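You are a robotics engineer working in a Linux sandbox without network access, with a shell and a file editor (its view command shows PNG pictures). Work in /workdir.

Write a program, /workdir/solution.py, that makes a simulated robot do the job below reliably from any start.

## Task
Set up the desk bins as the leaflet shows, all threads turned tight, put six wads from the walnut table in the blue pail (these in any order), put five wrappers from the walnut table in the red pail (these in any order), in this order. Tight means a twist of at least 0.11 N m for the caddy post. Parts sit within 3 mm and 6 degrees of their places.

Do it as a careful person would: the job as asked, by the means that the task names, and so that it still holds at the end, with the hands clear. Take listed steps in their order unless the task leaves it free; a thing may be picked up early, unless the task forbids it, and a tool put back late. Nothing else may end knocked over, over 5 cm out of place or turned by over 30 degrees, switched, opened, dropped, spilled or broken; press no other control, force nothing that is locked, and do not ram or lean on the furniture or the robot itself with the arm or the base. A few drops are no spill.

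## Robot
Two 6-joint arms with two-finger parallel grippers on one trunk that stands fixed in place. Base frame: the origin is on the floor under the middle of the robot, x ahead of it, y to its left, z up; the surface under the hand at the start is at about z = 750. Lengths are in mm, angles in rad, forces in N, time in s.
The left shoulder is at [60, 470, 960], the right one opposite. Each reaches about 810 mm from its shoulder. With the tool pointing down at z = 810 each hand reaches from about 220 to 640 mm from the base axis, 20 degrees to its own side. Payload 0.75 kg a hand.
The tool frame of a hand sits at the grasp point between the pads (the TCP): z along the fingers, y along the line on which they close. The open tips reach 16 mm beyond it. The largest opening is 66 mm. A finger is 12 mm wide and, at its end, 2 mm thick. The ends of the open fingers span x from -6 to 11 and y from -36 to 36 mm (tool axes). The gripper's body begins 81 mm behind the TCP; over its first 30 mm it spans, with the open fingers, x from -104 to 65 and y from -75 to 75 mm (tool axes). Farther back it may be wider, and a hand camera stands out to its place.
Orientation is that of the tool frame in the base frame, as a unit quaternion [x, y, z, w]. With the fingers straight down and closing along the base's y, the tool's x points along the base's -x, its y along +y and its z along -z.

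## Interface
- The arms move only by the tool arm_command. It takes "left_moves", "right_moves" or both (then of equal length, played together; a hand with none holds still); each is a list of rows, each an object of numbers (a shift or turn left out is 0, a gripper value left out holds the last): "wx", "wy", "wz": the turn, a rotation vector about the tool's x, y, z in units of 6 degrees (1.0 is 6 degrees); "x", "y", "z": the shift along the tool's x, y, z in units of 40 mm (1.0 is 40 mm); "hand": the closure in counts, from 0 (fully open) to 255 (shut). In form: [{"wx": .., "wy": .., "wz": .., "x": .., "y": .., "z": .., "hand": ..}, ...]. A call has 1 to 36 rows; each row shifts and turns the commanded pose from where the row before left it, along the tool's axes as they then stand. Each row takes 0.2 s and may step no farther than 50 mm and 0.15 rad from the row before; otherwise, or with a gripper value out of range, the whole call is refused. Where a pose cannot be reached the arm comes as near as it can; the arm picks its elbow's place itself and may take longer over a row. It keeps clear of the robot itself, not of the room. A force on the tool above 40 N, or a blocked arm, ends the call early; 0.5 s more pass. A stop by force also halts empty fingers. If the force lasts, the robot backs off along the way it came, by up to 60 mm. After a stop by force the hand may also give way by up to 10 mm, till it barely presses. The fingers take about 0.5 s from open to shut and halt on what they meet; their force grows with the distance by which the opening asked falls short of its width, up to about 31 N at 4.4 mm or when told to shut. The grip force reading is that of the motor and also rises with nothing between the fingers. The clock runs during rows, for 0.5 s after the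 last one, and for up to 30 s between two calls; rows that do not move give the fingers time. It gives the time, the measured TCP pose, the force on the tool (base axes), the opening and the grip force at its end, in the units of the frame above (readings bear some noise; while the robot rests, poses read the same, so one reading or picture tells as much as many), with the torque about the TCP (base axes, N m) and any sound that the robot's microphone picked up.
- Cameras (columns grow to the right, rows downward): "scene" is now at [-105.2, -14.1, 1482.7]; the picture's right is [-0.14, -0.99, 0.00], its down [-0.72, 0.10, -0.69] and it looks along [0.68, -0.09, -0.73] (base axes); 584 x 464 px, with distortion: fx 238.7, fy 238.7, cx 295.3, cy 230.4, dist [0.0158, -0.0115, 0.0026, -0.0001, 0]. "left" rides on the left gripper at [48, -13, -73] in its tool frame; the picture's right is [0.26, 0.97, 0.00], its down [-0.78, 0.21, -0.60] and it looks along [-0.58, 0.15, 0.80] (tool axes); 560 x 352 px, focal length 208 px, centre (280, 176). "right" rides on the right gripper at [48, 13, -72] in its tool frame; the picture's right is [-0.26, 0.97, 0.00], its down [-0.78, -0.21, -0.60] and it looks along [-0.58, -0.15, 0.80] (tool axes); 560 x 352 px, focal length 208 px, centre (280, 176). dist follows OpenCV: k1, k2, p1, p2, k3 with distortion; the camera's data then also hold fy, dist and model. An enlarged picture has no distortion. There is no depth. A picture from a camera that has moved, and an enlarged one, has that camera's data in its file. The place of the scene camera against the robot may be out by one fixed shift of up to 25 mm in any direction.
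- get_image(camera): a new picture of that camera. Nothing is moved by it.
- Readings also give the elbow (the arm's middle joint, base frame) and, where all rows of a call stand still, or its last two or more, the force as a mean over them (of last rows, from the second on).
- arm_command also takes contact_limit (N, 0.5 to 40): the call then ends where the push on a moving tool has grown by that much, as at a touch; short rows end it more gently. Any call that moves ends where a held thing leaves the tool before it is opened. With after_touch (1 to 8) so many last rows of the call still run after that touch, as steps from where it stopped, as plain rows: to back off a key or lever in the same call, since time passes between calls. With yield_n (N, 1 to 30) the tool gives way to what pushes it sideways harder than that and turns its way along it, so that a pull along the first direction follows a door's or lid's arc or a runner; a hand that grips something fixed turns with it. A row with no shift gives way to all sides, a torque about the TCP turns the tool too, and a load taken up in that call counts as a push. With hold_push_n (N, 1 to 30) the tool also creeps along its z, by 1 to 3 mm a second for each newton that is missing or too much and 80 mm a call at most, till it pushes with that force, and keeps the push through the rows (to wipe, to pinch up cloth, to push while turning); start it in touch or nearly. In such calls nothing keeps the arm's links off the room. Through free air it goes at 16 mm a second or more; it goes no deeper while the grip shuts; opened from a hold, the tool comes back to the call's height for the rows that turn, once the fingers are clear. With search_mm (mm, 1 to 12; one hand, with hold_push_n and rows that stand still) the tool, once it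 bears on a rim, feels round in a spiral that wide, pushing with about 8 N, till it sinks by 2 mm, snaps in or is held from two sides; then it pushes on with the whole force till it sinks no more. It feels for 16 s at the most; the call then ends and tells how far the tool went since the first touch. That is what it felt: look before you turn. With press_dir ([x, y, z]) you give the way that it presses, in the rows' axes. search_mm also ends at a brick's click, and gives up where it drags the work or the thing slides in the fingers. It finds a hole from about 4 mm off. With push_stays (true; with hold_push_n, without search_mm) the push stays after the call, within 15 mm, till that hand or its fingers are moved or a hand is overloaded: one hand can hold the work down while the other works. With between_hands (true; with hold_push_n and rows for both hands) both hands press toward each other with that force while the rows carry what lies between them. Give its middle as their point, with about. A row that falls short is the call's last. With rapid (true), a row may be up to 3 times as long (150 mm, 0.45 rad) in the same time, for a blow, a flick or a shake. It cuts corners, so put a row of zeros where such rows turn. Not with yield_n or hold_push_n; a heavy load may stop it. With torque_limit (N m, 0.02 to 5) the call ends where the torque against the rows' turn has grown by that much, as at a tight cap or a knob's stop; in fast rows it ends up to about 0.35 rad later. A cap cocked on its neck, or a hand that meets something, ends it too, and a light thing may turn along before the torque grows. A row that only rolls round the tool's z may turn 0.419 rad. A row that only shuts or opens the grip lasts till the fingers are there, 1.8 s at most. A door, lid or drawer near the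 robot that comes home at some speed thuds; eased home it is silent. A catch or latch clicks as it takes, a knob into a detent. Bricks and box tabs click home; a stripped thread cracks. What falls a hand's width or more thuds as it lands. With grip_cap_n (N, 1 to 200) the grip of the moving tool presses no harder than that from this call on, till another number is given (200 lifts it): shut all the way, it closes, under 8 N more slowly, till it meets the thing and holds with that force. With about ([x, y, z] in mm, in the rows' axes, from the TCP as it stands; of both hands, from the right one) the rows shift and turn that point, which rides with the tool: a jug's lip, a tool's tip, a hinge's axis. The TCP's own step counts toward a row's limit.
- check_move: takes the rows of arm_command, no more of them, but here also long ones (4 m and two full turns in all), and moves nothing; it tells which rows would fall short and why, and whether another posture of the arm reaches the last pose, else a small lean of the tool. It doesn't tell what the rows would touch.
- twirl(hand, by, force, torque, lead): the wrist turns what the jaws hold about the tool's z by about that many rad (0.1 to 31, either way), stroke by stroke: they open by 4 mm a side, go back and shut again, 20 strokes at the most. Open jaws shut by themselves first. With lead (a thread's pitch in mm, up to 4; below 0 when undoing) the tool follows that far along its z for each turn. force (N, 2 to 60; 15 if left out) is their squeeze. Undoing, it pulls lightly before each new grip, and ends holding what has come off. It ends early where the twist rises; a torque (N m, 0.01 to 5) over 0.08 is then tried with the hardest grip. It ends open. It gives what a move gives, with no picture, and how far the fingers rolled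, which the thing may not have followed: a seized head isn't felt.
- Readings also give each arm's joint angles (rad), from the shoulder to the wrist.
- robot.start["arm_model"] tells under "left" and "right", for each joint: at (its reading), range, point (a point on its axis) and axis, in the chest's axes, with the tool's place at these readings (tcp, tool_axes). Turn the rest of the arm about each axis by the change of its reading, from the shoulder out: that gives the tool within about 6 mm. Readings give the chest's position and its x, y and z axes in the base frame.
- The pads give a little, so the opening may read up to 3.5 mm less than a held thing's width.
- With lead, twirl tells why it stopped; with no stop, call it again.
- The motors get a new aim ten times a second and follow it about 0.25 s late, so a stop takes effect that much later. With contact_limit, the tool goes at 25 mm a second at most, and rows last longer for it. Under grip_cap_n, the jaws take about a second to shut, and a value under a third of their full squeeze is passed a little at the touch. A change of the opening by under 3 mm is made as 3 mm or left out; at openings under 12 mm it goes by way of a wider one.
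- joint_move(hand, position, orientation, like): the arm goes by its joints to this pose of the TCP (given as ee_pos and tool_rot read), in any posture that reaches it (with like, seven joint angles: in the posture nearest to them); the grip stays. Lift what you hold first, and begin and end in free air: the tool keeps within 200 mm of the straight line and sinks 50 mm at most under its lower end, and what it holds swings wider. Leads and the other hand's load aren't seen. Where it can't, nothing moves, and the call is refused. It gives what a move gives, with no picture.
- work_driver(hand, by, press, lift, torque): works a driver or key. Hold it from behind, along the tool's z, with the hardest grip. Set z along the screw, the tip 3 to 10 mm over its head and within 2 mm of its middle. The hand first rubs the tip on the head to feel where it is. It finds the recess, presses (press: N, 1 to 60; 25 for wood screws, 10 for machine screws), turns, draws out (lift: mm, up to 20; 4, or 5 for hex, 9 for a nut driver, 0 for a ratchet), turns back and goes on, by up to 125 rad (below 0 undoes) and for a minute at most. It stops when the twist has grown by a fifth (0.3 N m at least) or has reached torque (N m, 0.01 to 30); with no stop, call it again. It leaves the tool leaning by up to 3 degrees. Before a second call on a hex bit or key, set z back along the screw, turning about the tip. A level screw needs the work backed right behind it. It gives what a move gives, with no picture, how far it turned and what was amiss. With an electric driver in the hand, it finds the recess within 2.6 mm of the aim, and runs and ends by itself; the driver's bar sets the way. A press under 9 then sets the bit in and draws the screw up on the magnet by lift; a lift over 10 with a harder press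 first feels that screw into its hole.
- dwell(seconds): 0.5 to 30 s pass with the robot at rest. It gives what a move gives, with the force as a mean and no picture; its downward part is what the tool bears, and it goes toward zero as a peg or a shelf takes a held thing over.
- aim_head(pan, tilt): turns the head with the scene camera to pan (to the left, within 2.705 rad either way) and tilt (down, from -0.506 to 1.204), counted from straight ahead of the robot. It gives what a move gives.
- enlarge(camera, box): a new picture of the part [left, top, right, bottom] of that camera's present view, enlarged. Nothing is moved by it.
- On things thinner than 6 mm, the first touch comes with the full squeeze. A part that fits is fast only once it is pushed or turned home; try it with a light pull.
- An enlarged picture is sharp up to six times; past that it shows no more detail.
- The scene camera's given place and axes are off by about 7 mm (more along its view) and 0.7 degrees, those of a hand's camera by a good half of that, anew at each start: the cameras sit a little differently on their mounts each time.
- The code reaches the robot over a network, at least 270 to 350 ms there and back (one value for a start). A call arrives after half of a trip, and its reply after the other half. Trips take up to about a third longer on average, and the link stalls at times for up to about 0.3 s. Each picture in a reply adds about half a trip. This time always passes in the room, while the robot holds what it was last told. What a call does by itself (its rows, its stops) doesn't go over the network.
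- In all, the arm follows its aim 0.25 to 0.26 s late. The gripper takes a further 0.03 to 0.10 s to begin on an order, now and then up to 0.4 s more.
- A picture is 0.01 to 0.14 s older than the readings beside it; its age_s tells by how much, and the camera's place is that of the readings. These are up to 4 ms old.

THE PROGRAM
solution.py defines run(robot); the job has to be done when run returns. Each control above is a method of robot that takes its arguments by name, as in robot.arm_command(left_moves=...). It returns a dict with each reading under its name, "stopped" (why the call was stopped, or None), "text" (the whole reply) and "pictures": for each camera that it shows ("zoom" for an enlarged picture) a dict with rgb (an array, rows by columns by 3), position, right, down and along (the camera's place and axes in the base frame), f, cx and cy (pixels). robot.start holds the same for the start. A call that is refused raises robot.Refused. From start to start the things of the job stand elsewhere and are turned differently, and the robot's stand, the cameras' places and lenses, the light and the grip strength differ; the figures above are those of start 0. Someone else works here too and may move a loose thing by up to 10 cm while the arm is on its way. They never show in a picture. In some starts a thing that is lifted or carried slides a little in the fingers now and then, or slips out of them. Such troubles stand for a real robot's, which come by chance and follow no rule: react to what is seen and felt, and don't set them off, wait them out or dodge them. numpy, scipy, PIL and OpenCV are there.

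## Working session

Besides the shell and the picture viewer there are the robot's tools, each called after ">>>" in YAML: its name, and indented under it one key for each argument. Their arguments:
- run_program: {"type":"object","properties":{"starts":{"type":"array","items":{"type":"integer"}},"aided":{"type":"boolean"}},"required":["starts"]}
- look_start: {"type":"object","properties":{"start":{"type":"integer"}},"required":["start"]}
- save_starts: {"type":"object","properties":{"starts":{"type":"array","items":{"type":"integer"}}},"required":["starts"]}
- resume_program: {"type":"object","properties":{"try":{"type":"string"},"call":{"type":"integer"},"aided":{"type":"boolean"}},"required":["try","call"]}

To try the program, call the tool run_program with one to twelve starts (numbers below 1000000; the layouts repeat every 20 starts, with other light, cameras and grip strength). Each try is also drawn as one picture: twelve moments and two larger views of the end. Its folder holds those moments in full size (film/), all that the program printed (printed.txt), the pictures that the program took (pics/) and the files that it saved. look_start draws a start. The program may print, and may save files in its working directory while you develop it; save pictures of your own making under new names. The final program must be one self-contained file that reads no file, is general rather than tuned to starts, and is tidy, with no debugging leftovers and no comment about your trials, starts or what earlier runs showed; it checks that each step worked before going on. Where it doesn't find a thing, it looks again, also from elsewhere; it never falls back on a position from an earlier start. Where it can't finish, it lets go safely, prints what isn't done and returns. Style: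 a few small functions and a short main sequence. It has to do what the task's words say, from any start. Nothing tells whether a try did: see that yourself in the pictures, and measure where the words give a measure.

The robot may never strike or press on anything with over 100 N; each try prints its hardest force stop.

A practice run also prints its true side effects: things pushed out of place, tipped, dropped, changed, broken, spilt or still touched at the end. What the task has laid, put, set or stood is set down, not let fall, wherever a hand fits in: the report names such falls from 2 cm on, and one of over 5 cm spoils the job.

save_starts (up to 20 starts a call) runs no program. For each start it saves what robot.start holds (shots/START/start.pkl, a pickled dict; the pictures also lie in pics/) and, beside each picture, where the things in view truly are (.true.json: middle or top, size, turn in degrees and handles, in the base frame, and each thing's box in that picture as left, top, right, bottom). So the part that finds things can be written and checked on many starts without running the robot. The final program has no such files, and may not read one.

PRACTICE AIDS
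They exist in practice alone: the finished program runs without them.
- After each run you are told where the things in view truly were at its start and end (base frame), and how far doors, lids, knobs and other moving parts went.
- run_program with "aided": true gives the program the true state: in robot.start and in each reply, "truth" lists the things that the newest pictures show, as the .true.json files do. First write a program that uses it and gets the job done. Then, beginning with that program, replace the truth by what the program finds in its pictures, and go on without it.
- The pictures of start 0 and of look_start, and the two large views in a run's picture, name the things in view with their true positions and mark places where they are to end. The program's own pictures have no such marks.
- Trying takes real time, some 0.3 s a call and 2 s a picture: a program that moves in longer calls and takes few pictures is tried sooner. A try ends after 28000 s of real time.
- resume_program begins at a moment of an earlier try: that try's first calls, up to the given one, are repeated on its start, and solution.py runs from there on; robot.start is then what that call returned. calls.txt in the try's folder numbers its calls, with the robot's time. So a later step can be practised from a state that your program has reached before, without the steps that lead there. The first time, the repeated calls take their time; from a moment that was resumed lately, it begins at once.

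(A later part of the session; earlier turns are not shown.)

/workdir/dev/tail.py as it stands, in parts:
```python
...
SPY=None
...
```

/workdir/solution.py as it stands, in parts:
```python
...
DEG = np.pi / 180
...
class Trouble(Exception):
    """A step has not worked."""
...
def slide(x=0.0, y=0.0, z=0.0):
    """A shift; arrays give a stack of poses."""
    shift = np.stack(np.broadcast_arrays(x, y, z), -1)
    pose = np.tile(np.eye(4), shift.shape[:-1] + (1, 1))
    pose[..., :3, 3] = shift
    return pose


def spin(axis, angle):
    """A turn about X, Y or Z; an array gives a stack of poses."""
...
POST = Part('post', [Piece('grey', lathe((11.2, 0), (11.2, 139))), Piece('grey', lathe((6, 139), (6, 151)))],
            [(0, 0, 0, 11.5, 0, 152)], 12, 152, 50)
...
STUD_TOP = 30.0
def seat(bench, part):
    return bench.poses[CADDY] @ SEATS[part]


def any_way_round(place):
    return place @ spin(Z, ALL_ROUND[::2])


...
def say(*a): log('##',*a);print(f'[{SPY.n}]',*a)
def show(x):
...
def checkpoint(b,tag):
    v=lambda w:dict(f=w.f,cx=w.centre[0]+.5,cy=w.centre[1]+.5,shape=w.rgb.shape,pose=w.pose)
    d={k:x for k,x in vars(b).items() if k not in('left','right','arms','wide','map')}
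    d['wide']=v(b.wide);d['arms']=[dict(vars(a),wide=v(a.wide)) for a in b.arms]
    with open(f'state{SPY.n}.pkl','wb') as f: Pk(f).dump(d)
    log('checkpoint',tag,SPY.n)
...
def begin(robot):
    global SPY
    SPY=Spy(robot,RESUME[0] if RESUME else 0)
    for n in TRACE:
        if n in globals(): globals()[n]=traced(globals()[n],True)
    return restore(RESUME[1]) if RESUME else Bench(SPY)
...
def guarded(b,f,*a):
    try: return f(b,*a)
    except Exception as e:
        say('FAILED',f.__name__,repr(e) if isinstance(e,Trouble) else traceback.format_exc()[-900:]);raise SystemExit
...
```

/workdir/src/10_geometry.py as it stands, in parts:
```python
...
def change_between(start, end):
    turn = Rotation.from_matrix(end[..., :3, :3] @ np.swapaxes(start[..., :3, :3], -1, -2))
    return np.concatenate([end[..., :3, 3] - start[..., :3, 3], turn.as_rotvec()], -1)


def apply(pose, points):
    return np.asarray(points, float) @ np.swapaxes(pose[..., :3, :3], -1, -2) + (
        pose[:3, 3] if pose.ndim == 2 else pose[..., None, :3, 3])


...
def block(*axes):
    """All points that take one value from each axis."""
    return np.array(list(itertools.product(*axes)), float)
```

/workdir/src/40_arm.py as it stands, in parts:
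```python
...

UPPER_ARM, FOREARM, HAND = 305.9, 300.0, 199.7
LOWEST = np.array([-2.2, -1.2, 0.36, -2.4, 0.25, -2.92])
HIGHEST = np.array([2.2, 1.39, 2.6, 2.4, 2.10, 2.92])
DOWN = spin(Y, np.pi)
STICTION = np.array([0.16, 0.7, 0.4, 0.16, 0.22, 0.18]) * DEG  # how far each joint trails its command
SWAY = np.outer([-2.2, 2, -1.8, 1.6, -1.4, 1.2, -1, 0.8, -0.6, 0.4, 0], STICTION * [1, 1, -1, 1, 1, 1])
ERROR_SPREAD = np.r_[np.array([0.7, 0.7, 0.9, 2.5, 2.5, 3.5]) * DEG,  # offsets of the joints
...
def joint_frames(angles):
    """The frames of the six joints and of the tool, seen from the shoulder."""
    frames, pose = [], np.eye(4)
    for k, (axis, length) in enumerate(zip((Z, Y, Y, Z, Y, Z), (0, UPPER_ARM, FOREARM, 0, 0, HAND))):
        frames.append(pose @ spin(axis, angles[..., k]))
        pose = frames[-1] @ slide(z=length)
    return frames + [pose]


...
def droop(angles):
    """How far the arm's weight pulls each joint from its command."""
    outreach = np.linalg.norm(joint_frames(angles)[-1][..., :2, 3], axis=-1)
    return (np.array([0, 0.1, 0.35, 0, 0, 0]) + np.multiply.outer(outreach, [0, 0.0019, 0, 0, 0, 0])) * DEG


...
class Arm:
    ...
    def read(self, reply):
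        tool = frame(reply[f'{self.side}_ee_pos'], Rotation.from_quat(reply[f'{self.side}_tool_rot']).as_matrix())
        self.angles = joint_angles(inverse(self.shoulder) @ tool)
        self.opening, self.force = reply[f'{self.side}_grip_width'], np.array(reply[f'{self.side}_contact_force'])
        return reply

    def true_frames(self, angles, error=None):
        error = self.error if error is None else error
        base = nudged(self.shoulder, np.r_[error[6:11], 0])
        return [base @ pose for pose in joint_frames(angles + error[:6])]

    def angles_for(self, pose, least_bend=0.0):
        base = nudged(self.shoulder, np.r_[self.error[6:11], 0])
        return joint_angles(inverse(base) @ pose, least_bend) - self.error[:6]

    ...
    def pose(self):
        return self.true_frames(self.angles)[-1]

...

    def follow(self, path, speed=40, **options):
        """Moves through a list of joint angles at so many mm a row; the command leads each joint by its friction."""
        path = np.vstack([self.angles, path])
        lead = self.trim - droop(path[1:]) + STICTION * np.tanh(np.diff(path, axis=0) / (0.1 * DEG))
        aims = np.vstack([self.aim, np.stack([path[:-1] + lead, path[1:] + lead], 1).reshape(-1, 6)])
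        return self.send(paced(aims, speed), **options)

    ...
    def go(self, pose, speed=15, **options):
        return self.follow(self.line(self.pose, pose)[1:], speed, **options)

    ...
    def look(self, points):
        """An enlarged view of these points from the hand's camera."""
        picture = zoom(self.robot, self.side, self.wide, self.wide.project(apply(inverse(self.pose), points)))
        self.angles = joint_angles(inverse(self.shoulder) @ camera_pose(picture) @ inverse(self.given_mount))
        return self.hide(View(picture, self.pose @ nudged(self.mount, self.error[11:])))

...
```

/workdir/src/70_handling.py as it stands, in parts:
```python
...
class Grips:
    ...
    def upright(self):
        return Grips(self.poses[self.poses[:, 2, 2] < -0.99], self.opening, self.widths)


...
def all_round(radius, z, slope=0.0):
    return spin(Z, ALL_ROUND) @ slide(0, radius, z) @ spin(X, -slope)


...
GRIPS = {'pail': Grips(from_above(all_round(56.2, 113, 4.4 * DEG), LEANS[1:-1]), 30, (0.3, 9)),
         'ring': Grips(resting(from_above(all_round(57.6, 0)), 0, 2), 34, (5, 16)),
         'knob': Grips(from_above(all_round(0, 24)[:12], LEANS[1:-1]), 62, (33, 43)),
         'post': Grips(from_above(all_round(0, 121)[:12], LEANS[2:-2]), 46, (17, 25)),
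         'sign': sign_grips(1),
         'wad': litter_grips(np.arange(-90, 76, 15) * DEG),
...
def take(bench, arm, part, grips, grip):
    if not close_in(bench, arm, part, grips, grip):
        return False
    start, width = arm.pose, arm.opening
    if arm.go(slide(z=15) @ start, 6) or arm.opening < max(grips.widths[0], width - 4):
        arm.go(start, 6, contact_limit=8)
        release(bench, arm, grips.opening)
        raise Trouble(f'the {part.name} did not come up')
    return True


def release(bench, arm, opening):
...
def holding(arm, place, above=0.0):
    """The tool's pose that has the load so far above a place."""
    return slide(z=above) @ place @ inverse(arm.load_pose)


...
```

```bash
cd /workdir && cat src/75_caddy.py src/80_steps.py src/90_main.py; echo ------; cat dev/tail.py dev/x1.py dev/x3.py dev/build.py dev/tr.sh dev/pic.py dev/mock.py dev/m1.py
```

```text
# ---------------------------------------------------------------- bringing the caddy within reach of both arms

WORKPLACE = on_table(338, 0, -90 * DEG)
TURNING_X = 400.0
BY_BOTH_WELLS = Grips(from_above(slide(0, WELL_Y, 28) @ spin(Z, np.pi / 2), LEANS[2:-2]), 66, (50, 60))
BY_ONE_WALL = Grips(resting(from_above(slide([[-WELL_X], [WELL_X]], WELL_Y) @ all_round(54.5, 0)), 0, PLATE + 5), 26, (2.5, 10))
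BY_ONE_WALL.costs += np.linalg.norm(BY_ONE_WALL.poses[:, :2, 3], axis=1) / 40
FOOTPRINT = box_points((-150, 150), (-74, 74), (10, 25))


def turn_to_go(pose):
    return wrap(yaw_of(WORKPLACE) - yaw_of(pose))


def between(start, end, count=12):
    return np.array([nudged(start, share * change_between(start, end)) for share in np.linspace(0, 1, count)])


def caddy_lane(pose):
    """The outline of the ground that the caddy will cross, and that the hands need beside it."""
    areas = [apply(pose, FOOTPRINT * [1.1, 1, 1]), apply(WORKPLACE, FOOTPRINT * [1.25, 1.2, 1])]
    if abs(turn_to_go(pose)) > 35 * DEG:
        areas.append(circle(180, 0, TURNING_X))
    return cv2.convexHull(np.vstack(areas)[:, :2].astype(np.float32))[:, 0]


def clear_lane(bench):
    """Moves the small things out of the caddy's way, each to the side of the arm that will need it."""
    lane = caddy_lane(bench.poses[CADDY])
    behind = bench.poses[CADDY][0, 3] + 40
    for _ in range(20):
        in_way = [part for part, pose in bench.poses.items() if part is not CADDY and part is not RACK and not part.sunk
                  and depth_in(lane, pose[None, :2, 3])[0] > -min(part.radius, 30) and pose[0, 3] < behind]
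        if not in_way:
            return
        if not any(move_aside(bench, part, lane, wanted) for wanted in (True, False) for part in in_way):
            raise Trouble(f"the {in_way[0].name} is in the caddy's way")


def move_aside(bench, part, lane, to_its_side):
    arm = bench.arm_for(part)
    spots = free_spots(bench, part, np.array([330, 330 * arm.sign]) if to_its_side else bench.poses[part][:2, 3], lane)
    return shift_to(bench, part, spots[in_easy_reach(arm, spots)] if to_its_side else spots, lambda place: True)


def next_stages(pose):
    """Where the caddy might go next and by which grips, the best first."""
    x, y, yaw, turn = pose[0, 3], pose[1, 3], yaw_of(pose), turn_to_go(pose)
    if abs(turn) < 35 * DEG:
        yield WORKPLACE, BY_BOTH_WELLS
    else:
        for share in (1, 0.5):
            if x < TURNING_X + 40:
                yield on_table(TURNING_X, 0, yaw + share * np.clip(turn, -100 * DEG, 100 * DEG)), BY_BOTH_WELLS
        yield on_table(TURNING_X, 0, yaw), BY_BOTH_WELLS
    for grips, step, share in itertools.product((BY_BOTH_WELLS, BY_ONE_WALL), (130, 70), (1, 0.4)):
        if x > TURNING_X + 20:
            yield on_table(max(x - step, TURNING_X), y * share, yaw), grips
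    yield on_table(x + 15, y + np.sign(y) * 40, yaw), BY_ONE_WALL


def drag_once(bench):
    start = bench.poses[CADDY]
    others = bench.room({CADDY: None})
    for goal, grips in next_stages(start):
        track = between(start, goal)
        gaps = others.gaps(apply(track, FOOTPRINT), table=0).min(1)
        choice = gaps.min() > min(gaps[0] - 2, 8) and choose(bench, CADDY, grips, bench.arms, [goal])
        if choice:
            arm, grip, _ = choice
            path = arm.angles_for(track @ grip)
            if abs(np.diff(path, axis=0)).max() < 0.6 and others.clearance(arm, path, grips.opening).min() > 3:
                if close_in(bench, arm, CADDY, grips, grip):
                    arm.follow(arm.angles_for(between(arm.pose @ arm.load_pose, goal) @ inverse(arm.load_pose)), 12)
                    release(bench, arm, grips.opening)
                return
    raise Trouble('there is no way to draw the caddy nearer')


def fetch_caddy(bench):
    for _ in range(8):
        pose = bench.poses[CADDY]
        if abs(pose[0, 3] - WORKPLACE[0, 3]) < 9 and abs(pose[1, 3]) < 15 and abs(turn_to_go(pose)) < 5 * DEG:
            return
        clear_lane(bench)
        drag_once(bench)
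        park(bench)
        bench.survey()
    raise Trouble('the caddy does not come to its place')


# ---------------------------------------------------------------- the leaflet's steps

STUD_TOP = 30.0


def seat(bench, part):
    return bench.poses[CADDY] @ SEATS[part]


def any_way_round(place):
    return place @ spin(Z, ALL_ROUND[::2])


def line_up(bench, arm, place, above):
    """Holds the load square, so far above its place."""
    travel(bench, arm, arm.angles_for(holding(arm, place, above + 8)))
    locate_load(bench, arm)
    arm.go(holding(arm, place, above))
    arm.settle(holding(arm, place, above))


# ---------------------------------------------------------------- the job

def recover(bench):
    """Frees both hands, setting down what they still hold, and looks at the table anew."""
    for arm in bench.arms:
        if arm.load and arm.grip(0) < grips_of(arm.load).widths[0]:
            arm.load = None
        if arm.load is CADDY:
            release(bench, arm, arm.opening + 20)
        if arm.load:
            pose = arm.pose @ arm.load_pose
            spot = free_spots(bench, arm.load, pose[:2, 3])[0]
            set_down(bench, arm, on_table(*spot, yaw_of(pose)))
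    park(bench)
    bench.survey()


def attempt(bench, step, *arguments):
    for tries_left in range(7, -1, -1):
        try:
            return step(bench, *arguments)
        except Trouble:
            bench.failures += 1
            recover(bench)
            if not tries_left:
                raise


------


# ================================================================ development hooks
import pickle, base64, zlib, time, traceback, functools
np.set_printoptions(suppress=True, linewidth=200, precision=1)
NAMES={'bin caddy':CADDY,'blue pail':BLUE_PAIL,'red pail':RED_PAIL,'caddy post':POST,'carrying knob':KNOB,'yellow pail ring':YELLOW_RING,'green pail ring':GREEN_RING,'blue sign':BLUE_SIGN,'red sign':RED_SIGN,'rack':RACK}
LOGF=open('trace.txt','w')
class Spy:
    def __init__(s,robot,n=0): s.r=robot;s.start=robot.start;s.Refused=robot.Refused;s.n=n;s.last=robot.start;s.truth=None
    def __getattr__(s,name):
        f=getattr(s.r,name)
        def call(**k):
            s.n+=1
            r=f(**k);s.last=r
            if r.get('truth') and r.get('pictures'): s.truth=r['truth']
            if name not in('enlarge','get_image','check_move'):
                side=k.get('hand') or ('left' if 'left_moves' in k else 'right');rows=k.get(side+'_moves',[])
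                o={a:b for a,b in k.items() if a not in('left_moves','right_moves','hand','position','orientation')}
                extra=[l for l in r['text'].split('\n') if not l.startswith(('left joints','right joints','left_','right_','time_s','chest','head','truth'))]
                log(f"   {name[:5]} {side[0]} n={len(rows)} {o or ''} p={np.array(r[side+'_ee_pos'])} F={np.array(r[side+'_contact_force'])} w={r[side+'_grip_width']} t={r['time_s']}",*[e[:260] for e in extra])
            return r
        return call
SPY=None
def log(*a): print(f'[{SPY.n}]',*a,file=LOGF,flush=True)
def say(*a): log('##',*a);print(f'[{SPY.n}]',*a)
def show(x):
    if isinstance(x,Part): return x.name
    if isinstance(x,Arm): return x.side
    if isinstance(x,np.ndarray) and x.shape==(4,4): return f"<{x[:3,3]} y{yaw_of(x)/DEG:.1f} t{min(tilt_of(x),np.pi-tilt_of(x))/DEG:.1f}>"
    if isinstance(x,np.ndarray): return str(x) if x.size<8 else f'a{x.shape}'
    if isinstance(x,(tuple,list)): return '('+','.join(show(y) for y in x[:4])+')'
    if isinstance(x,(float,np.floating)): return f'{x:.2f}'
    if isinstance(x,(int,str,bool,np.bool_)) or x is None: return str(x)
    return '.'
def traced(f,enter=False):
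    @functools.wraps(f)
    def g(*a,**k):
        if enter: log('>',f.__name__,*[show(x) for x in a if not isinstance(x,Bench)])
        t=time.process_time()
        try: r=f(*a,**k)
        except Trouble as e:
            log('!',f.__name__,e);raise
        if not enter or r is not None: log('=',f.__name__,*[show(x) for x in a if not isinstance(x,Bench)],'->',show(r),f'{time.process_time()-t:.1f}s')
        return r
    return g
_fit=fit
def fit(sights,guess,*a,**k):
    pose,share=_fit(sights,guess,*a,**k)
    if isinstance(sights[0][1],Part):
        if sights[0][0].rgb.shape[1]<900:
            log('  fit',sights[0][1].name,show(pose),'d',change_between(guess,pose)/[1,1,1,DEG,DEG,DEG],f'share {share:.2f}')
            for j,(v,part) in enumerate(sights):
                im=(255*(np.clip(v.rgb[:,:,::-1],0,255)/255.)**.7).astype(np.uint8);im[v.hidden>0]//=2
                for c,P,n in outline(v,part,pose):
                    for u in v.project(apply(pose,P)):
                        if np.all(abs(u)<3000): cv2.circle(im,tuple(int(round(q*16)) for q in u),9,(255,255,255),-1,cv2.LINE_AA,4)
                cv2.imwrite(f'fit{SPY.n:04d}_{j}.jpg',im)
    return pose,share
_settle=Arm.settle
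def settle(self,pose,*a,**k):
    n=SPY.n;d0=change_between(pose,self.pose)/[1,1,1,DEG,DEG,DEG];r=_settle(self,pose,*a,**k)
    log('  settle',d0,'->',change_between(pose,self.pose)/[1,1,1,DEG,DEG,DEG],SPY.n-n);return r
Arm.settle=settle
class Pk(pickle.Pickler):
    def persistent_id(s,o):
        if isinstance(o,Part): return next((('n',k) for k,v in NAMES.items() if v is o),('s',o.name,id(o)))
        if isinstance(o,Spy): return ('r',)
class Up(pickle.Unpickler):
    made={}
    def persistent_load(s,i):
        return NAMES[i[1]] if i[0]=='n' else SPY if i[0]=='r' else s.made.setdefault(i,scrap(i[1]))
def checkpoint(b,tag):
    v=lambda w:dict(f=w.f,cx=w.centre[0]+.5,cy=w.centre[1]+.5,shape=w.rgb.shape,pose=w.pose)
    d={k:x for k,x in vars(b).items() if k not in('left','right','arms','wide','map')}
    d['wide']=v(b.wide);d['arms']=[dict(vars(a),wide=v(a.wide)) for a in b.arms]
    with open(f'state{SPY.n}.pkl','wb') as f: Pk(f).dump(d)
    log('checkpoint',tag,SPY.n)
def restore(blob):
    import io
    d=Up(io.BytesIO(zlib.decompress(base64.b64decode(blob)))).load()
    v=lambda w:View(dict(w,rgb=np.zeros(w['shape'],np.uint8)),w['pose'])
    b=Bench.__new__(Bench);arms=[]
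    for x in d.pop('arms'):
        a=Arm.__new__(Arm);vars(a).update(x);a.wide=v(a.wide);a.read(SPY.start);arms.append(a)
    vars(b).update(d);b.wide=v(b.wide);b.left,b.right=b.arms=tuple(arms);b.map=None
    if not any(a.load for a in arms) and all(abs(a.home-a.angles).max()<.06 for a in arms): b.survey()
    return b
def begin(robot):
    global SPY
    SPY=Spy(robot,RESUME[0] if RESUME else 0)
    for n in TRACE:
        if n in globals(): globals()[n]=traced(globals()[n],True)
    return restore(RESUME[1]) if RESUME else Bench(SPY)
TRACE='calibrate close_in set_down release shift_to pick_for fetch_caddy clear_lane drag_once hand_over examine'.split()

def guarded(b,f,*a):
    try: return f(b,*a)
    except Exception as e:
        say('FAILED',f.__name__,repr(e) if isinstance(e,Trouble) else traceback.format_exc()[-900:]);raise SystemExit
def run(robot):
  try:
    b=begin(robot)
    guarded(b,get_ready);checkpoint(b,'ready')
    guarded(b,attempt,fetch_caddy);checkpoint(b,'fetched')
    for a in b.arms: guarded(b,calibrate,a,5,40)
    checkpoint(b,'calibrated')
    A=b.right
    place=guarded(b,pick_for,POST,GRIPS['post'].upright(),A,any_way_round(seat(b,POST)))
    guarded(b,line_up,A,place,STUD_TOP-16+4);checkpoint(b,'post above')
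  except SystemExit: pass
def run(robot):
  b=begin(robot);A=b.right;L=[];A.grip(0)
  for P in ((470,-120),(290,-210)):
    T=slide(*P,766)@spin(Z,1.)@DOWN
    travel(b,A,A.angles_for(slide(z=25)@T));A.go(slide(z=4)@T);A.settle(slide(z=4)@T);a0=joint_frames(A.aim)[-1]
    rad=np.r_[np.cos(A.angles[0]),np.sin(A.angles[0]),0];tan=np.cross([0,0,1],rad);L.append([])
    for dz,dr,dt in ((0,0,0),(-8,0,0),(-12,0,0),(-16,0,0),(-20,0,0),(-24,0,0),(-24,0,4),(-24,0,8),(-24,0,0),(-24,0,-8),(-24,0,0),(-24,-4,0),(-24,-8,0),(-24,-12,0),(-24,-6,0),(-24,0,0),(-16,0,0),(-8,0,0),(0,0,0)):
        aim=joint_angles(slide(*(dr*rad+dt*tan+[0,0,dz]))@a0)
        s=A.send(np.vstack([paced(np.array([A.aim,aim]),4),aim,aim,aim,aim]));r=SPY.last
        d=change_between(T,A.pose);F=np.array(r['right_mean force'])
        L[-1].append((A.aim.copy(),A.angles.copy(),np.r_[F,r['right_wrist_torque']]))
        print(dz,dr,dt,'pos',np.array([d[:3]@rad,d[:3]@tan,d[2],d[3:]@tan/DEG,d[3:]@rad/DEG]),'F',np.array([F@rad,F@tan,F[2]]),s or '')
        if s: break
    A.go(slide(z=30)@T)
  pickle.dump(L,open('fr.pkl','wb'))
#!/usr/bin/env python3
# build.py [experiment.py [runs/NNN_startS/stateK.pkl]]
import sys,glob,base64,zlib,re
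s=''.join(open(f).read() for f in sorted(glob.glob('/workdir/src/*.py')))
if len(sys.argv)>1:
    r='None'
    if len(sys.argv)>2:
        r=repr((int(re.findall(r'state(\d+)',sys.argv[2])[0]),base64.b64encode(zlib.compress(open(sys.argv[2],'rb').read())).decode()))
    s+=open('/workdir/dev/tail.py').read()+f'RESUME={r}\n'+open(sys.argv[1]).read()
open('/workdir/solution.py','w').write(s.rstrip()+'\n');compile(s,'s','exec')
#!/bin/bash
# tr.sh RUN FROM TO [brief]
awk -F'[][]' -v a=$2 -v b=$3 '$2>=a && $2<=b' /workdir/runs/$1/trace.txt | grep -v "> examine\|= close_in\|= shift_to\|> release\|\]    joint" | if [ -n "$4" ]; then grep -v "settle" | awk '!/arm_c/ || /stopped|out of|sound|click/'; else cat; fi | sed 's/ \+/ /g; s/; the commanded pose.*//' | cut -c1-${W:-210}
#!/usr/bin/env python3
# pic.py RUN:CALL ... [cols]  -> /tmp/m.png of the enlarged pictures (or fit overlays with f prefix) of these calls
import sys,glob,cv2,numpy as np,os
ims=[];cols=3;W=int(os.environ.get('W',480))
for a in sys.argv[1:]:
    if ':' not in a: cols=int(a);continue
    run,cs=a.split(':')
    for c in cs.split(','):
        if c[0]=='f':
            L=[cv2.imread(f) for f in sorted(glob.glob(f'/workdir/runs/{run}/fit{int(c[1:]):04d}_*.jpg'))]
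        else:
            calls=[int(l.split()[0]) for l in open(f'/workdir/runs/{run}/calls.txt') if 'enlarge' in l]
            P=sorted(glob.glob(f'/workdir/runs/{run}/pics/*_zoom.png'),key=lambda f:int(os.path.basename(f).split('_')[0]))
            calls=calls[len(calls)-len(P):]
            L=[(255*(cv2.imread(P[calls.index(int(c))])/255.)**.75).astype(np.uint8)]
        for im in L:
            im=cv2.resize(im,(W,int(W*im.shape[0]/im.shape[1])),interpolation=cv2.INTER_AREA);cv2.putText(im,c,(4,16),0,.55,(0,255,0),2);ims.append(im)
h=max(i.shape[0] for i in ims);cols=min(cols,len(ims));M=np.zeros((-(-len(ims)//cols)*h,cols*W,3),np.uint8)
for k,i in enumerate(ims): M[k//cols*h:k//cols*h+i.shape[0],k%cols*W:k%cols*W+W]=i
if os.path.exists('/tmp/m.png'): os.remove('/tmp/m.png')
cv2.imwrite('/tmp/m.png',M)
exec(open('/workdir/dev/lib.py').read())
import traceback
LAY=pickle.load(open('/workdir/dev/layouts.pkl','rb'));START=pickle.load(open('/workdir/shots/0/start.pkl','rb'))
BY={p.name:p for p in (*LOOSE,CADDY,RACK)};EV=[]
def _send(s,aims,**k):
    s.aim=aims[-1];s.angles=s.aim+droop(s.aim)-s.trim;s.calls+=1
def _follow(s,path,speed=0,**k):
    path=np.reshape(path,(-1,6));assert abs(np.diff(np.vstack([s.angles,path]),axis=0)).max()<1.2 or len(path)<3,'jump';s.angles=path[-1];s.calls+=1
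def _grip(s,o,**k):
    s.opening=o if o or not s.load else s.want;return s.opening
Arm.press=lambda s,f,rows,**k:s.grip(0) if any("hand" in r for r in rows) else None
Arm.calls=0;Arm.send=_send;Arm.follow=_follow;Arm.grip=_grip;Arm.settle=lambda s,p,*a,**k:s.go(p);Arm.rest_at=lambda s,a:None;Arm.relax=lambda s:None
examine=lambda b,a,p:True
locate_load=lambda b,a:None
_ci=close_in
def close_in(b,arm,part,grips,grip):
    arm.want=np.mean(grips.widths);EV.append(f"{arm.side[0]}:{part.name.split()[-1][:4]}{np.arccos(-grip[2,2])/DEG:.0f}");return _ci(b,arm,part,grips,grip)
class Map:
    def __init__(s,b):
        v=View(dict(rgb=np.zeros((800,1400,3),np.uint8),f=700,cx=700,cy=400),b.cam);s.cell=1.5
        s.points=np.stack(np.meshgrid(np.arange(*TABLE_X,1.5),np.arange(*TABLE_Y,1.5),[TABLE+12],indexing='ij'),-1)[:,:,0]
        for p,q in b.poses.items(): v.hidden|=v.silhouette(p,q)
        P=s.points;s.bare=(1-cv2.dilate(sample(v.hidden,v.project(P),1),disc(9)))&(P[...,1]>b.ys[0])&(P[...,1]<b.ys[1])&(depth_in(b.leaflet,P.reshape(-1,3)[:,:2]).reshape(P.shape[:2])<0)
    bare_spots=TableMap.bare_spots
def _survey(s): s.map=Map(s)
Bench.survey=_survey;Bench.find_caddy=lambda s,**k:None
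def mock(k):
    L=LAY[k];b=Bench(type('R',(),dict(start=START)));b.cam,b.ys,b.leaflet=L['cam'],L['ys'],L['leaflet']
    b.poses={BY.get(n) or scrap(n):q for n,q in L['poses']}
    for a in b.arms: a.angles=a.home
    b.survey();return b
def trial(k,*steps):
    b=mock(k);EV.clear();t=time.time();r='ok'
    try:
        for f in steps: f(b)
    except Trouble as e: r='TROUBLE '+str(e)
    except Exception: print(traceback.format_exc()[-500:]);raise SystemExit
    print(k,r,f'{time.time()-t:.0f}s',*EV,flush=True);return b
exec(open('/workdir/dev/mock.py').read())
for k in LAY: trial(k,fetch_caddy)
```

View /workdir/start0/pics/000_scene.png

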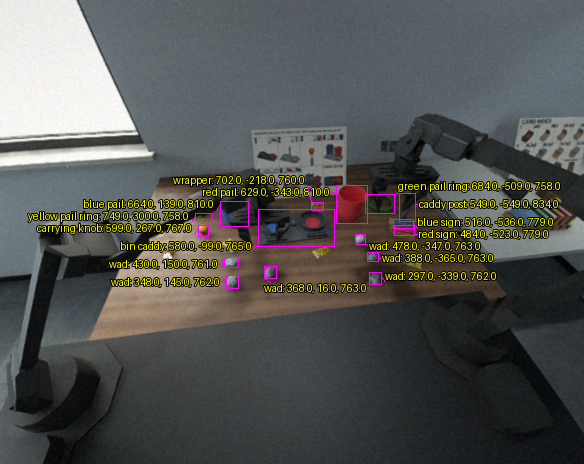

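```bash
cd /workdir && python3 - <<'E'
import re
p='src/40_arm.py';s=open(p).read()
s=s.replace("""SWAY = np.outer""","""STIFFNESS = np.array([61, 252, 240, 47, 60, 30]) * 1000  # N mm/rad
SWAY = np.outer""")
s=s.replace("""UPPER_ARM, FOREARM, HAND = 305.9, 300.0, 199.7
""","""UPPER_ARM, FOREARM, HAND = 305.9, 300.0, 199.7
JOINT_AXES = (Z, Y, Y, Z, Y, Z)
""")
s=s.replace("zip((Z, Y, Y, Z, Y, Z), (0,","zip(JOINT_AXES, (0,")
s=s.replace("""    def follow(self, path, speed=40, **options):
        \"\"\"Moves through a list of joint angles at so many mm a row; the command leads each joint by its friction.\"\"\"
        path = np.vstack([self.angles, path])
        lead = self.trim - droop(path[1:]) + STICTION * np.tanh(np.diff(path, axis=0) / (0.1 * DEG))
""","""    def give(self, push):
        \"\"\"How far the joints give when the tool pushes straight down with this force.\"\"\"
        *joints, tool = self.true_frames(self.angles)
        levers = [np.cross(joint[:3, axis], tool[:3, 3] - joint[:3, 3])[Z] for joint, axis in zip(joints, JOINT_AXES)]
        return -push * np.array(levers) / STIFFNESS

    def follow(self, path, speed=40, push=0.0, **options):
        \"\"\"Moves through a list of joint angles at so many mm a row; the command leads each joint by its friction.\"\"\"
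        path = np.vstack([self.angles, path])
        lead = self.trim - droop(path[1:]) + STICTION * np.tanh(np.diff(path, axis=0) / (0.1 * DEG)) + self.give(push)
""")
open(p,'w').write(s)
p='src/70_handling.py';s=open(p).read()
s=s.replace("all_round(0, 121)[:12]","all_round(0, 92)[:12]")
s=s.replace("""        raise Trouble(f'the {part.name} did not come up')
    return True""","""        raise Trouble(f'the {part.name} did not come up')
    if part.sunk:
        arm.go(slide(z=part.sunk + 15) @ start, 10)
    return True""")
open(p,'w').write(s)
E
cat > dev/x1.py <<'E'
def run(robot):
  try:
    b=begin(robot)
    guarded(b,get_ready);checkpoint(b,'ready')
    guarded(b,attempt,fetch_caddy);checkpoint(b,'fetched')
    for a in b.arms: guarded(b,calibrate,a,5,40)
    checkpoint(b,'calibrated')
    A=b.right
    places=[p for p in any_way_round(seat(b,POST))]
    place=guarded(b,pick_for,POST,GRIPS['post'].upright(),A,np.array(places))
    turns=place@spin(Z,np.arange(0,360,5)*DEG)
    q=A.angles_for(holding(A,turns,25));place=turns[abs(q[:,5]+2.6).argmin()]
    guarded(b,line_up,A,place,STUD_TOP-16+10);b.place=place;checkpoint(b,'post above')
    say('q',A.angles,show(A.load_pose))
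  except SystemExit: pass
E
python3 dev/build.py dev/x1.py && python3 -c "
exec(open('solution.py').read())" && cat dev/lib.py | head -30
```

```text
import glob,pickle,sys,time
exec(''.join(open(f).read() for f in sorted(glob.glob('/workdir/src/*.py'))))
np.set_printoptions(suppress=True,linewidth=200,precision=2)
def given(p): return frame(p['position'],np.stack([p['right'],p['down'],p['along']],1))
def overlay(view,items,sc=1.0,g=0.75,raw=None):
    im=cv2.resize((255*(np.clip(view.rgb[:,:,::-1],0,255)/255.)**g).astype(np.uint8),None,fx=sc,fy=sc,interpolation=cv2.INTER_CUBIC)
    for part,pose in items:
        for c,P,n in outline(view,part,pose):
            for u in view.project(apply(pose,P)):
                if np.all(abs(u)<3000): cv2.circle(im,tuple(int(round(k*16)) for k in((u+.5)*sc-.5)),11,(255,255,255) if c!='grey' else (0,255,0),-1,cv2.LINE_AA,4)
    return im
def grid(ims,cols,out='/tmp/m.png'):
    h=max(i.shape[0] for i in ims);w=max(i.shape[1] for i in ims);M=np.zeros((-(-len(ims)//cols)*h,cols*w,3),np.uint8)
    for k,i in enumerate(ims): M[k//cols*h:k//cols*h+i.shape[0],k%cols*w:k%cols*w+i.shape[1]]=i
    cv2.imwrite(out,M)
NAMES={'bin caddy':CADDY,'blue pail':BLUE_PAIL,'red pail':RED_PAIL,'caddy post':POST,'carrying knob':KNOB,'yellow pail ring':YELLOW_RING,'green pail ring':GREEN_RING,'blue sign':BLUE_SIGN,'red sign':RED_SIGN}
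def truepose(t):
    p=NAMES[t['name']];c=t['centre'];return on_table(c[0],c[1],(t['yaw']+0)*DEG,8 if p in(POST,BLUE_SIGN,RED_SIGN) else 0)
```

>>> run_program:
  starts: [1,3]

```text
start 1: the program ran to its end; ended at 594 s after 268 calls; force stops 0; side effects: bins post is still touched; picture: runs/028_start1/film.png
truly, at the start (base frame, mm): bin caddy middle [630.0, -91.0, 765.0], turned -87.0 degrees; blue pail middle [647.0, 147.0, 810.0], turned 8.0 degrees; blue sign middle [504.0, -569.0, 779.0], turned -84.0 degrees; red pail middle [660.0, -368.0, 810.0], turned 101.0 degrees; red sign middle [470.0, -573.0, 779.0], turned -84.0 degrees; caddy post middle [539.0, -565.0, 834.0], turned 96.0 degrees; carrying knob middle [424.0, 258.0, 767.0], turned 85.0 degrees; yellow pail ring middle [739.0, 331.0, 758.0], turned -157.0 degrees; green pail ring middle [767.0, -543.0, 758.0], turned 145.0 degrees; wad middle [474.0, -65.0, 763.0], turned -36.0 degrees; wad middle [375.0, -2.0, 763.0], turned 25.0 degrees; wad middle [491.0, -144.0, 762.0], turned 149.0 degrees; wad middle [420.0, 357.0, 761.0], turned -63.0 degrees; wad middle [477.0, -444.0, 763.0], turned -166.0 degrees; wad middle [393.0, -548.0, 762.0], turned 8.0 degrees; wrapper middle [468.0, 175.0, 760.0], turned 178.0 degrees
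truly, at the end (base frame, mm): bin caddy middle [336.0, -15.0, 765.0], turned -91.0 degrees; blue pail middle [647.0, 147.0, 810.0], turned 8.0 degrees; red pail middle [660.0, -368.0, 810.0], turned 101.0 degrees; caddy post middle [350.0, -17.0, 865.0], turned 30.0 degrees; carrying knob middle [424.0, 258.0, 767.0], turned 85.0 degrees; yellow pail ring middle [739.0, 331.0, 758.0], turned -157.0 degrees; green pail ring middle [767.0, -543.0, 758.0], turned 145.0 degrees; wad middle [318.0, 320.0, 763.0], turned 113.0 degrees; wad middle [336.0, 260.0, 763.0], turned 58.0 degrees; wad middle [273.0, -245.0, 762.0], turned 146.0 degrees; wad middle [420.0, 357.0, 761.0], turned -63.0 degrees; wad middle [477.0, -444.0, 763.0], turned -166.0 degrees; wad middle [393.0, -548.0, 762.0], turned 8.0 degrees; wrapper middle [324.0, -360.0, 760.0], turned -72.0 degrees; wrapper middle [371.0, -296.0, 760.0], turned 148.0 degrees; wrapper middle [395.0, -386.0, 760.0], turned 32.0 degrees
[268] q [ 1.   0.9  0.9 -0.   1.4 -2.7] <[ 0.7  0.1 89.1] y91.9 t0.7>

start 3: the program ran to its end; ended at 448 s after 213 calls; force stops 2, the hardest at 50 N; side effects: bins post is still touched; bins post does not stay where it was left; picture: runs/028_start3/film.png
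truly, at the start (base frame, mm): bin caddy middle [616.0, 103.0, 765.0], turned -85.0 degrees; blue pail middle [640.0, 370.0, 810.0], turned -84.0 degrees; blue sign middle [485.0, -315.0, 779.0], turned -90.0 degrees; red pail middle [687.0, -163.0, 810.0], turned -101.0 degrees; red sign middle [450.0, -315.0, 779.0], turned -90.0 degrees; caddy post middle [520.0, -315.0, 834.0], turned 90.0 degrees; carrying knob middle [576.0, 491.0, 767.0], turned -90.0 degrees; yellow pail ring middle [767.0, 570.0, 758.0], turned -134.0 degrees; green pail ring middle [687.0, -332.0, 758.0], turned -107.0 degrees; wad middle [535.0, 302.0, 763.0], turned -100.0 degrees; wad middle [294.0, 55.0, 763.0], turned 72.0 degrees; wad middle [569.0, -139.0, 763.0], turned -7.0 degrees; wad middle [387.0, 314.0, 762.0], turned 172.0 degrees; wad middle [435.0, 398.0, 761.0], turned -159.0 degrees; wad middle [274.0, -313.0, 762.0], turned -61.0 degrees; wrapper middle [448.0, 513.0, 760.0], turned -126.0 degrees
truly, at the end (base frame, mm): bin caddy middle [332.0, 6.0, 765.0], turned -87.0 degrees; blue pail middle [640.0, 370.0, 810.0], turned -84.0 degrees; blue sign middle [484.0, -315.0, 779.0], turned -91.0 degrees; red pail middle [687.0, -163.0, 810.0], turned -101.0 degrees; red sign middle [449.0, -315.0, 779.0], turned -91.0 degrees; caddy post middle [346.0, 6.0, 863.0], turned -127.0 degrees; carrying knob middle [576.0, 491.0, 767.0], turned -90.0 degrees; yellow pail ring middle [767.0, 570.0, 758.0], turned -134.0 degrees; green pail ring middle [687.0, -332.0, 758.0], turned -107.0 degrees; wad middle [294.0, 341.0, 763.0], turned 64.0 degrees; wad middle [514.0, -197.0, 763.0], turned -6.0 degrees; wad middle [435.0, 398.0, 761.0], turned -159.0 degrees; wad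 middle [387.0, 314.0, 762.0], turned 172.0 degrees; wad middle [274.0, -313.0, 762.0], turned -61.0 degrees; wrapper middle [337.0, -368.0, 760.0], turned -99.0 degrees; wrapper middle [353.0, -291.0, 760.0], turned -60.0 degrees
[213] q [ 1.   1.   0.7  0.   1.4 -2.5] <[-0.6  0.2 89.3] y-126.5 t0.5>
```

```bash
cd /workdir && grep -n "checkpoint\|stopped" runs/028_start3/trace.txt runs/028_start1/trace.txt | cut -c1-260; dev/tr.sh 028_start3 195 213; dev/tr.sh 028_start1 252 268
```

```text
runs/028_start3/trace.txt:40:[50] checkpoint ready 50
runs/028_start3/trace.txt:56:[58]    arm_c r n=3 {'contact_limit': 8} p=[ 336.  -370.5  766.1] F=[-1.8 -0.1  5.1] w=37.2 t=104.6 stopped in row 3 (right hand): the force on the tool changed by as much as was asked; the commanded pose now lies on the row's line
runs/028_start3/trace.txt:77:[71]    arm_c l n=3 {'contact_limit': 8} p=[295.6 330.9 767.3] F=[ 0.4 -0.5  4. ] w=26.8 t=136.1 stopped in row 3 (left hand): the force on the tool changed by as much as was asked; the commanded pose now lies on the row's line, as
runs/028_start3/trace.txt:80:[73]    arm_c l n=1  p=[285.3 340.4 769.1] F=[ 1.3  0.  -1.2] w=59.8 t=138.2 stops so far: 1, the hardest at 50 N stopped in row 1 (left hand): the force on the tool passed its limit at 50 N (the readings are from after the stop); 
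runs/028_start3/trace.txt:98:[84]    arm_c r n=4 {'contact_limit': 8} p=[ 348.7 -286.   768.4] F=[1.9 1.1 3.1] w=35.2 t=168.8 stops so far: 1, the hardest at 50 N stopped in row 4 (right hand): the force on the tool changed by as much as was asked; the command
runs/028_start3/trace.txt:112:[92]    arm_c r n=5 {'contact_limit': 10} p=[419.5  74.9 769. ] F=[2.8 2.5 1.2] w=65.8 t=185.8 stops so far: 1, the hardest at 50 N stopped in row 5 (right hand): the force on the tool changed by as much as was asked; the commande
runs/028_start3/trace.txt:118:[96]    arm_c r n=4 {'contact_limit': 8} p=[ 402.8 -437.9  769.3] F=[0.7 0.1 3.4] w=39.6 t=203.6 stops so far: 1, the hardest at 50 N stopped in row 4 (right hand): the force on the tool changed by as much as was asked; the comman
runs/028_start3/trace.txt:139:[109]    arm_c r n=4 {'contact_limit': 8} p=[ 311.7 -472.   767.9] F=[-1.7 -0.9  3.8] w=38.5 t=238.3 stops so far: 1, the hardest at 50 N stopped in row 4 (right hand): the force on the tool changed by as much as was asked; the co
runs/028_start3/trace.txt:142:[111]    arm_c r n=1  p=[ 306.  -475.3  768.8] F=[-2.2  0.   5.1] w=62.7 t=240.8 stops so far: 2, the hardest at 50 N stopped in row 1 (right hand): the force on the tool passed its limit at 40 N (the readings are from after the s
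runs/028_start3/trace.txt:161:[121]    arm_c r n=5 {'contact_limit': 8} p=[ 521.4 -197.5  767.7] F=[-0.6 -1.6  0.3] w=28.6 t=269.5 stops so far: 2, the hardest at 50 N stopped in row 5 (right hand): the force on the tool changed by as much as was asked; the co
runs/028_start3/trace.txt:237:[177] checkpoint fetched 177
runs/028_start3/trace.txt:264:[201] checkpoint calibrated 201
runs/028_start3/trace.txt:284:[213] checkpoint post above 213
runs/028_start1/trace.txt:41:[51] checkpoint ready 51
runs/028_start1/trace.txt:57:[59]    arm_c r n=4 {'contact_limit': 8} p=[ 325.3 -360.6  769.7] F=[2.5 1.4 3.1] w=36.5 t=112.8 stopped in row 4 (right hand): the force on the tool changed by as much as was asked; the commanded pose now lies on the row's line, a
runs/028_start1/trace.txt:78:[72]    arm_c l n=3 {'contact_limit': 8} p=[318.8 325.  768. ] F=[-0.3  0.2  3.1] w=31.2 t=146.1 stopped in row 3 (left hand): the force on the tool changed by as much as was asked; the commanded pose now lies on the row's line, as
runs/028_start1/trace.txt:101:[87]    arm_c r n=4 {'contact_limit': 8} p=[ 372.1 -298.   771.6] F=[1.8 2.3 1.7] w=40.1 t=185.6 stopped in row 3 (right hand): the force on the tool changed by as much as was asked; the commanded pose now lies on the row's line, 
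runs/028_start1/trace.txt:224:[123]    arm_c r n=4 {'contact_limit': 8} p=[ 408.4 -379.   766.3] F=[-1.8 -0.8  6.2] w=37.9 t=272.7 stopped in row 4 (right hand): the force on the tool changed by as much as was asked; the commanded pose now lies on the row's li
runs/028_start1/trace.txt:247:[136]    arm_c l n=3 {'contact_limit': 8} p=[338.9 268.9 769.5] F=[-1.2  0.7  2. ] w=27.4 t=306.4 stopped in row 3 (left hand): the force on the tool changed by as much as was asked; the commanded pose now lies on the row's line, 
runs/028_start1/trace.txt:270:[147]    arm_c l n=3 {'contact_limit': 8} p=[507.8 243.4 767.4] F=[ 2.2 -1.6  2.3] w=35.2 t=340.2 stopped in row 3 (left hand): the force on the tool changed by as much as was asked; the commanded pose now lies on the row's line, 
runs/028_start1/trace.txt:293:[160]    arm_c r n=4 {'contact_limit': 8} p=[ 284.  -255.4  765.5] F=[-0.1 -1.4  0.8] w=29.6 t=377.0 stopped in row 4 (right hand): the force on the tool changed by as much as was asked; the commanded pose now lies on the row's li
runs/028_start1/trace.txt:382:[227] checkpoint fetched 227
runs/028_start1/trace.txt:409:[251] checkpoint calibrated 251
runs/028_start1/trace.txt:434:[268] checkpoint post above 268
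[195] fit caddy <[345.9 9. 749.8] y-86.7 t0.1> d [-0.1 0.1 -0.2 0.1 -0. -0.4] share 0.82
[196] arm_c r n=24 p=[ 245.8 -125. 933.5] F=[ 1.9 1.7 -0.6] w=65.6 t=416.6 stops so far: 2, the hardest at 50 N
[197] fit caddy <[346.8 9.1 749.2] y-86.4 t0.5> d [ 0.8 0.2 -0.8 0.4 -0.3 -0. ] share 0.88
[198] arm_c r n=16 p=[ 147.4 -112.5 922.7] F=[ 0.6 -3.9 -0.1] w=65.6 t=421.2 stops so far: 2, the hardest at 50 N
[199] fit caddy <[346.1 9. 750. ] y-86.6 t0.1> d [ 0.1 0.1 -0. 0. -0.1 -0.2] share 0.86
[200] arm_c r n=13 p=[ 278.3 -518.7 1075.1] F=[ 0.4 0. -2.4] w=65.6 t=425.2 stops so far: 2, the hardest at 50 N
[201] checkpoint calibrated 201
[201] > pick_for post . right a(12, 4, 4)
[201] > close_in right post . <[ 0. 0. 92.] y-120.0 t0.0>
[202] arm_c r n=10 p=[ 517.7 -316.4 914.3] F=[0.6 0.2 2.1] w=65.6 t=429.2 stops so far: 2, the hardest at 50 N
[203] fit post <[ 535. -312.1 758. ] y-5.9 t0.0> d [ 0.5 -0.4 0. 0. 0. -5.6] share 1.00
[203] = examine right post -> True 0.0s
[204] arm_c r n=1 p=[ 516.8 -315. 911.5] F=[-3.1 -0.4 0.4] w=47.5 t=431.9 stops so far: 2, the hardest at 50 N
[205] arm_c r n=3 p=[ 519.8 -316. 877.4] F=[ 1.1 -0.2 2.1] w=47.5 t=433.4 stops so far: 2, the hardest at 50 N
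[205] settle [ 0.1 -0.5 -0.4 0. 0.2 -0.1] -> [ 0.1 -0.5 -0.4 0. 0.2 -0.1] 0
[206] arm_c r n=4 {'contact_limit': 10} p=[ 520.5 -315.2 849.9] F=[1.4 0.3 1.9] w=47.5 t=435.4 stops so far: 2, the hardest at 50 N
[207] arm_c r n=1 {'grip_cap_n': 200} p=[ 519.9 -315.7 847.9] F=[-0.8 0.2 2.5] w=20.7 t=437.1 stops so far: 2, the hardest at 50 N
[208] arm_c r n=6 p=[ 519.5 -316. 859.6] F=[ 2. 0.1 -3.4] w=20.7 t=439.1 stops so far: 2, the hardest at 50 N
[209] arm_c r n=6 p=[ 518.1 -316.4 910. ] F=[ 0. -0.1 -3.4] w=20.7 t=441.1 stops so far: 2, the hardest at 50 N
[209] = pick_for post . right a(12, 4, 4) -> <[360. 9.8 766. ] y-56.4 t0.0> 0.2s
[210] arm_c r n=21 p=[344. 5.2 889.1] F=[1.1 0.6 1.4] w=20.7 t=446.2 stops so far: 2, the hardest at 50 N
[212] fit post <[358.4 7.7 800.6] y149.8 t0.6> d [-0.9 -0.3 2.9 -0.5 -0.3 6.4] share 0.93
[213] arm_c r n=1 p=[345. 6.1 877.6] F=[0. 1. 1.6] w=20.7 t=448.2 stops so far: 2, the hardest at 50 N
[213] settle [-0.8 -0.3 -0.9 -0. -0.1 0. ] -> [-0.8 -0.3 -0.9 -0. -0.1 0. ] 0
[213] checkpoint post above 213
[213] ## q [ 1. 1. 0.7 0. 1.4 -2.5] <[-0.6 0.2 89.3] y-126.5 t0.5>
[252] arm_c r n=13 p=[ 537.5 -566.7 916.3] F=[ 0.3 -0.5 1.2] w=66.0 t=558.6
[253] fit post <[ 544. -554.2 758. ] y2.4 t0.0> d [-0.3 0.9 0. 0. -0. 7.2] share 0.97
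[253] = examine right post -> True 0.0s
[254] arm_c r n=1 p=[ 537.7 -566.9 914.3] F=[-2.6 -0.2 0.1] w=46.0 t=560.5
[255] arm_c r n=3 p=[ 537.8 -566.5 878.6] F=[-0.6 -0.9 0.8] w=46.0 t=561.9
[256] arm_c r n=11 p=[ 538.8 -565. 879.5] F=[ 1. -0.3 0. ] w=46.0 t=565.0
[256] settle [-1. -2. 0. -0.1 -0.2 -0. ] -> [-0. -0.4 0.9 0.1 -0.1 -0.3] 1
[257] arm_c r n=5 {'contact_limit': 10} p=[ 538.8 -565.3 850.1] F=[ 0.5 -1.4 1.8] w=46.0 t=567.4
[258] arm_c r n=1 {'grip_cap_n': 200} p=[ 538.2 -564.8 849.2] F=[-0.2 0.3 5. ] w=20.6 t=568.6
[259] arm_c r n=6 p=[ 537. -564.5 859.8] F=[ 1.2 -0.2 -3.4] w=20.6 t=570.7
[260] arm_c r n=6 p=[ 537.4 -564.6 910.7] F=[ 1.9 0.4 -3.6] w=20.6 t=572.9
[260] = pick_for post . right a(12, 4, 4) -> <[355.8 -3.4 766. ] y89.0 t0.0> 0.2s
[261] arm_c r n=36 p=[363.5 -30.6 907.2] F=[-4.4 -5.8 -1.3] w=20.6 t=581.0
[262] arm_c r n=2 p=[352. -21.7 886.3] F=[-0.9 0.4 0.7] w=20.6 t=582.3
[264] fit post <[355.9 -4.4 799.3] y-67.7 t0.7> d [ 0.4 -0.1 2.3 -0.4 0.5 -1.9] share 0.67
[265] arm_c r n=2 p=[351.3 -23.7 871.2] F=[ 5. 6.9 -1. ] w=20.6 t=584.6
[266] arm_c r n=11 p=[351.4 -23.5 873.4] F=[-1.1 -1.8 -1. ] w=20.6 t=587.7
[267] arm_c r n=11 p=[350.9 -23. 873.9] F=[ 0.7 1.5 -1.4] w=20.6 t=590.7
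[268] arm_c r n=11 p=[352. -22.9 876.8] F=[ 0.1 -0.6 -1.8] w=20.6 t=593.8
[268] settle [-0.4 -1.7 -5.6 -0.5 0.3 0.3] -> [ 0.3 -0.9 0. -0.3 0.1 0.1] 3
[268] checkpoint post above 268
[268] ## q [ 1. 0.9 0.9 -0. 1.4 -2.7] <[ 0.7 0.1 89.1] y91.9 t0.7>
```

```bash
cd /workdir && cat > dev/x3.py <<'E'
def rel(A,place): return change_between(place,A.pose@A.load_pose)/[1,1,1,DEG,DEG,DEG]
def snap(b,A,place):
    P=apply(place,block((-25,25),(-25,25),(0,40)));A.look(P);b.look(P)
def run(robot):
    b=begin(robot);A=b.right;place=b.place
    snap(b,A,place)
    s=A.go(holding(A,place,0),4,contact_limit=7);say('down',rel(A,place),A.force,s)
    snap(b,A,place)
    here=A.pose@A.load_pose;h=here[2,3]-place[2,3]
    for k in range(1,7):
        path=A.angles_for(holding(A,place@spin(Z,-np.linspace(k-1,k,10)[1:]*0.85),h))
        s=A.follow(path,20,push=8,torque_limit=0.15);say('turn',k,rel(A,place),A.force,SPY.last['right_wrist_torque'],A.angles[5],s)
        h=(A.pose@A.load_pose)[2,3]-place[2,3]
    snap(b,A,place)
    checkpoint(b,'turned')
    s=A.follow([A.angles],20,push=-8);say('pull',rel(A,place),A.force,s)
    s=A.follow([A.angles],20,push=0);say('free',rel(A,place),A.force,s)
E
python3 dev/build.py dev/x3.py runs/028_start3/state213.pkl
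```

```text
(no output)
```

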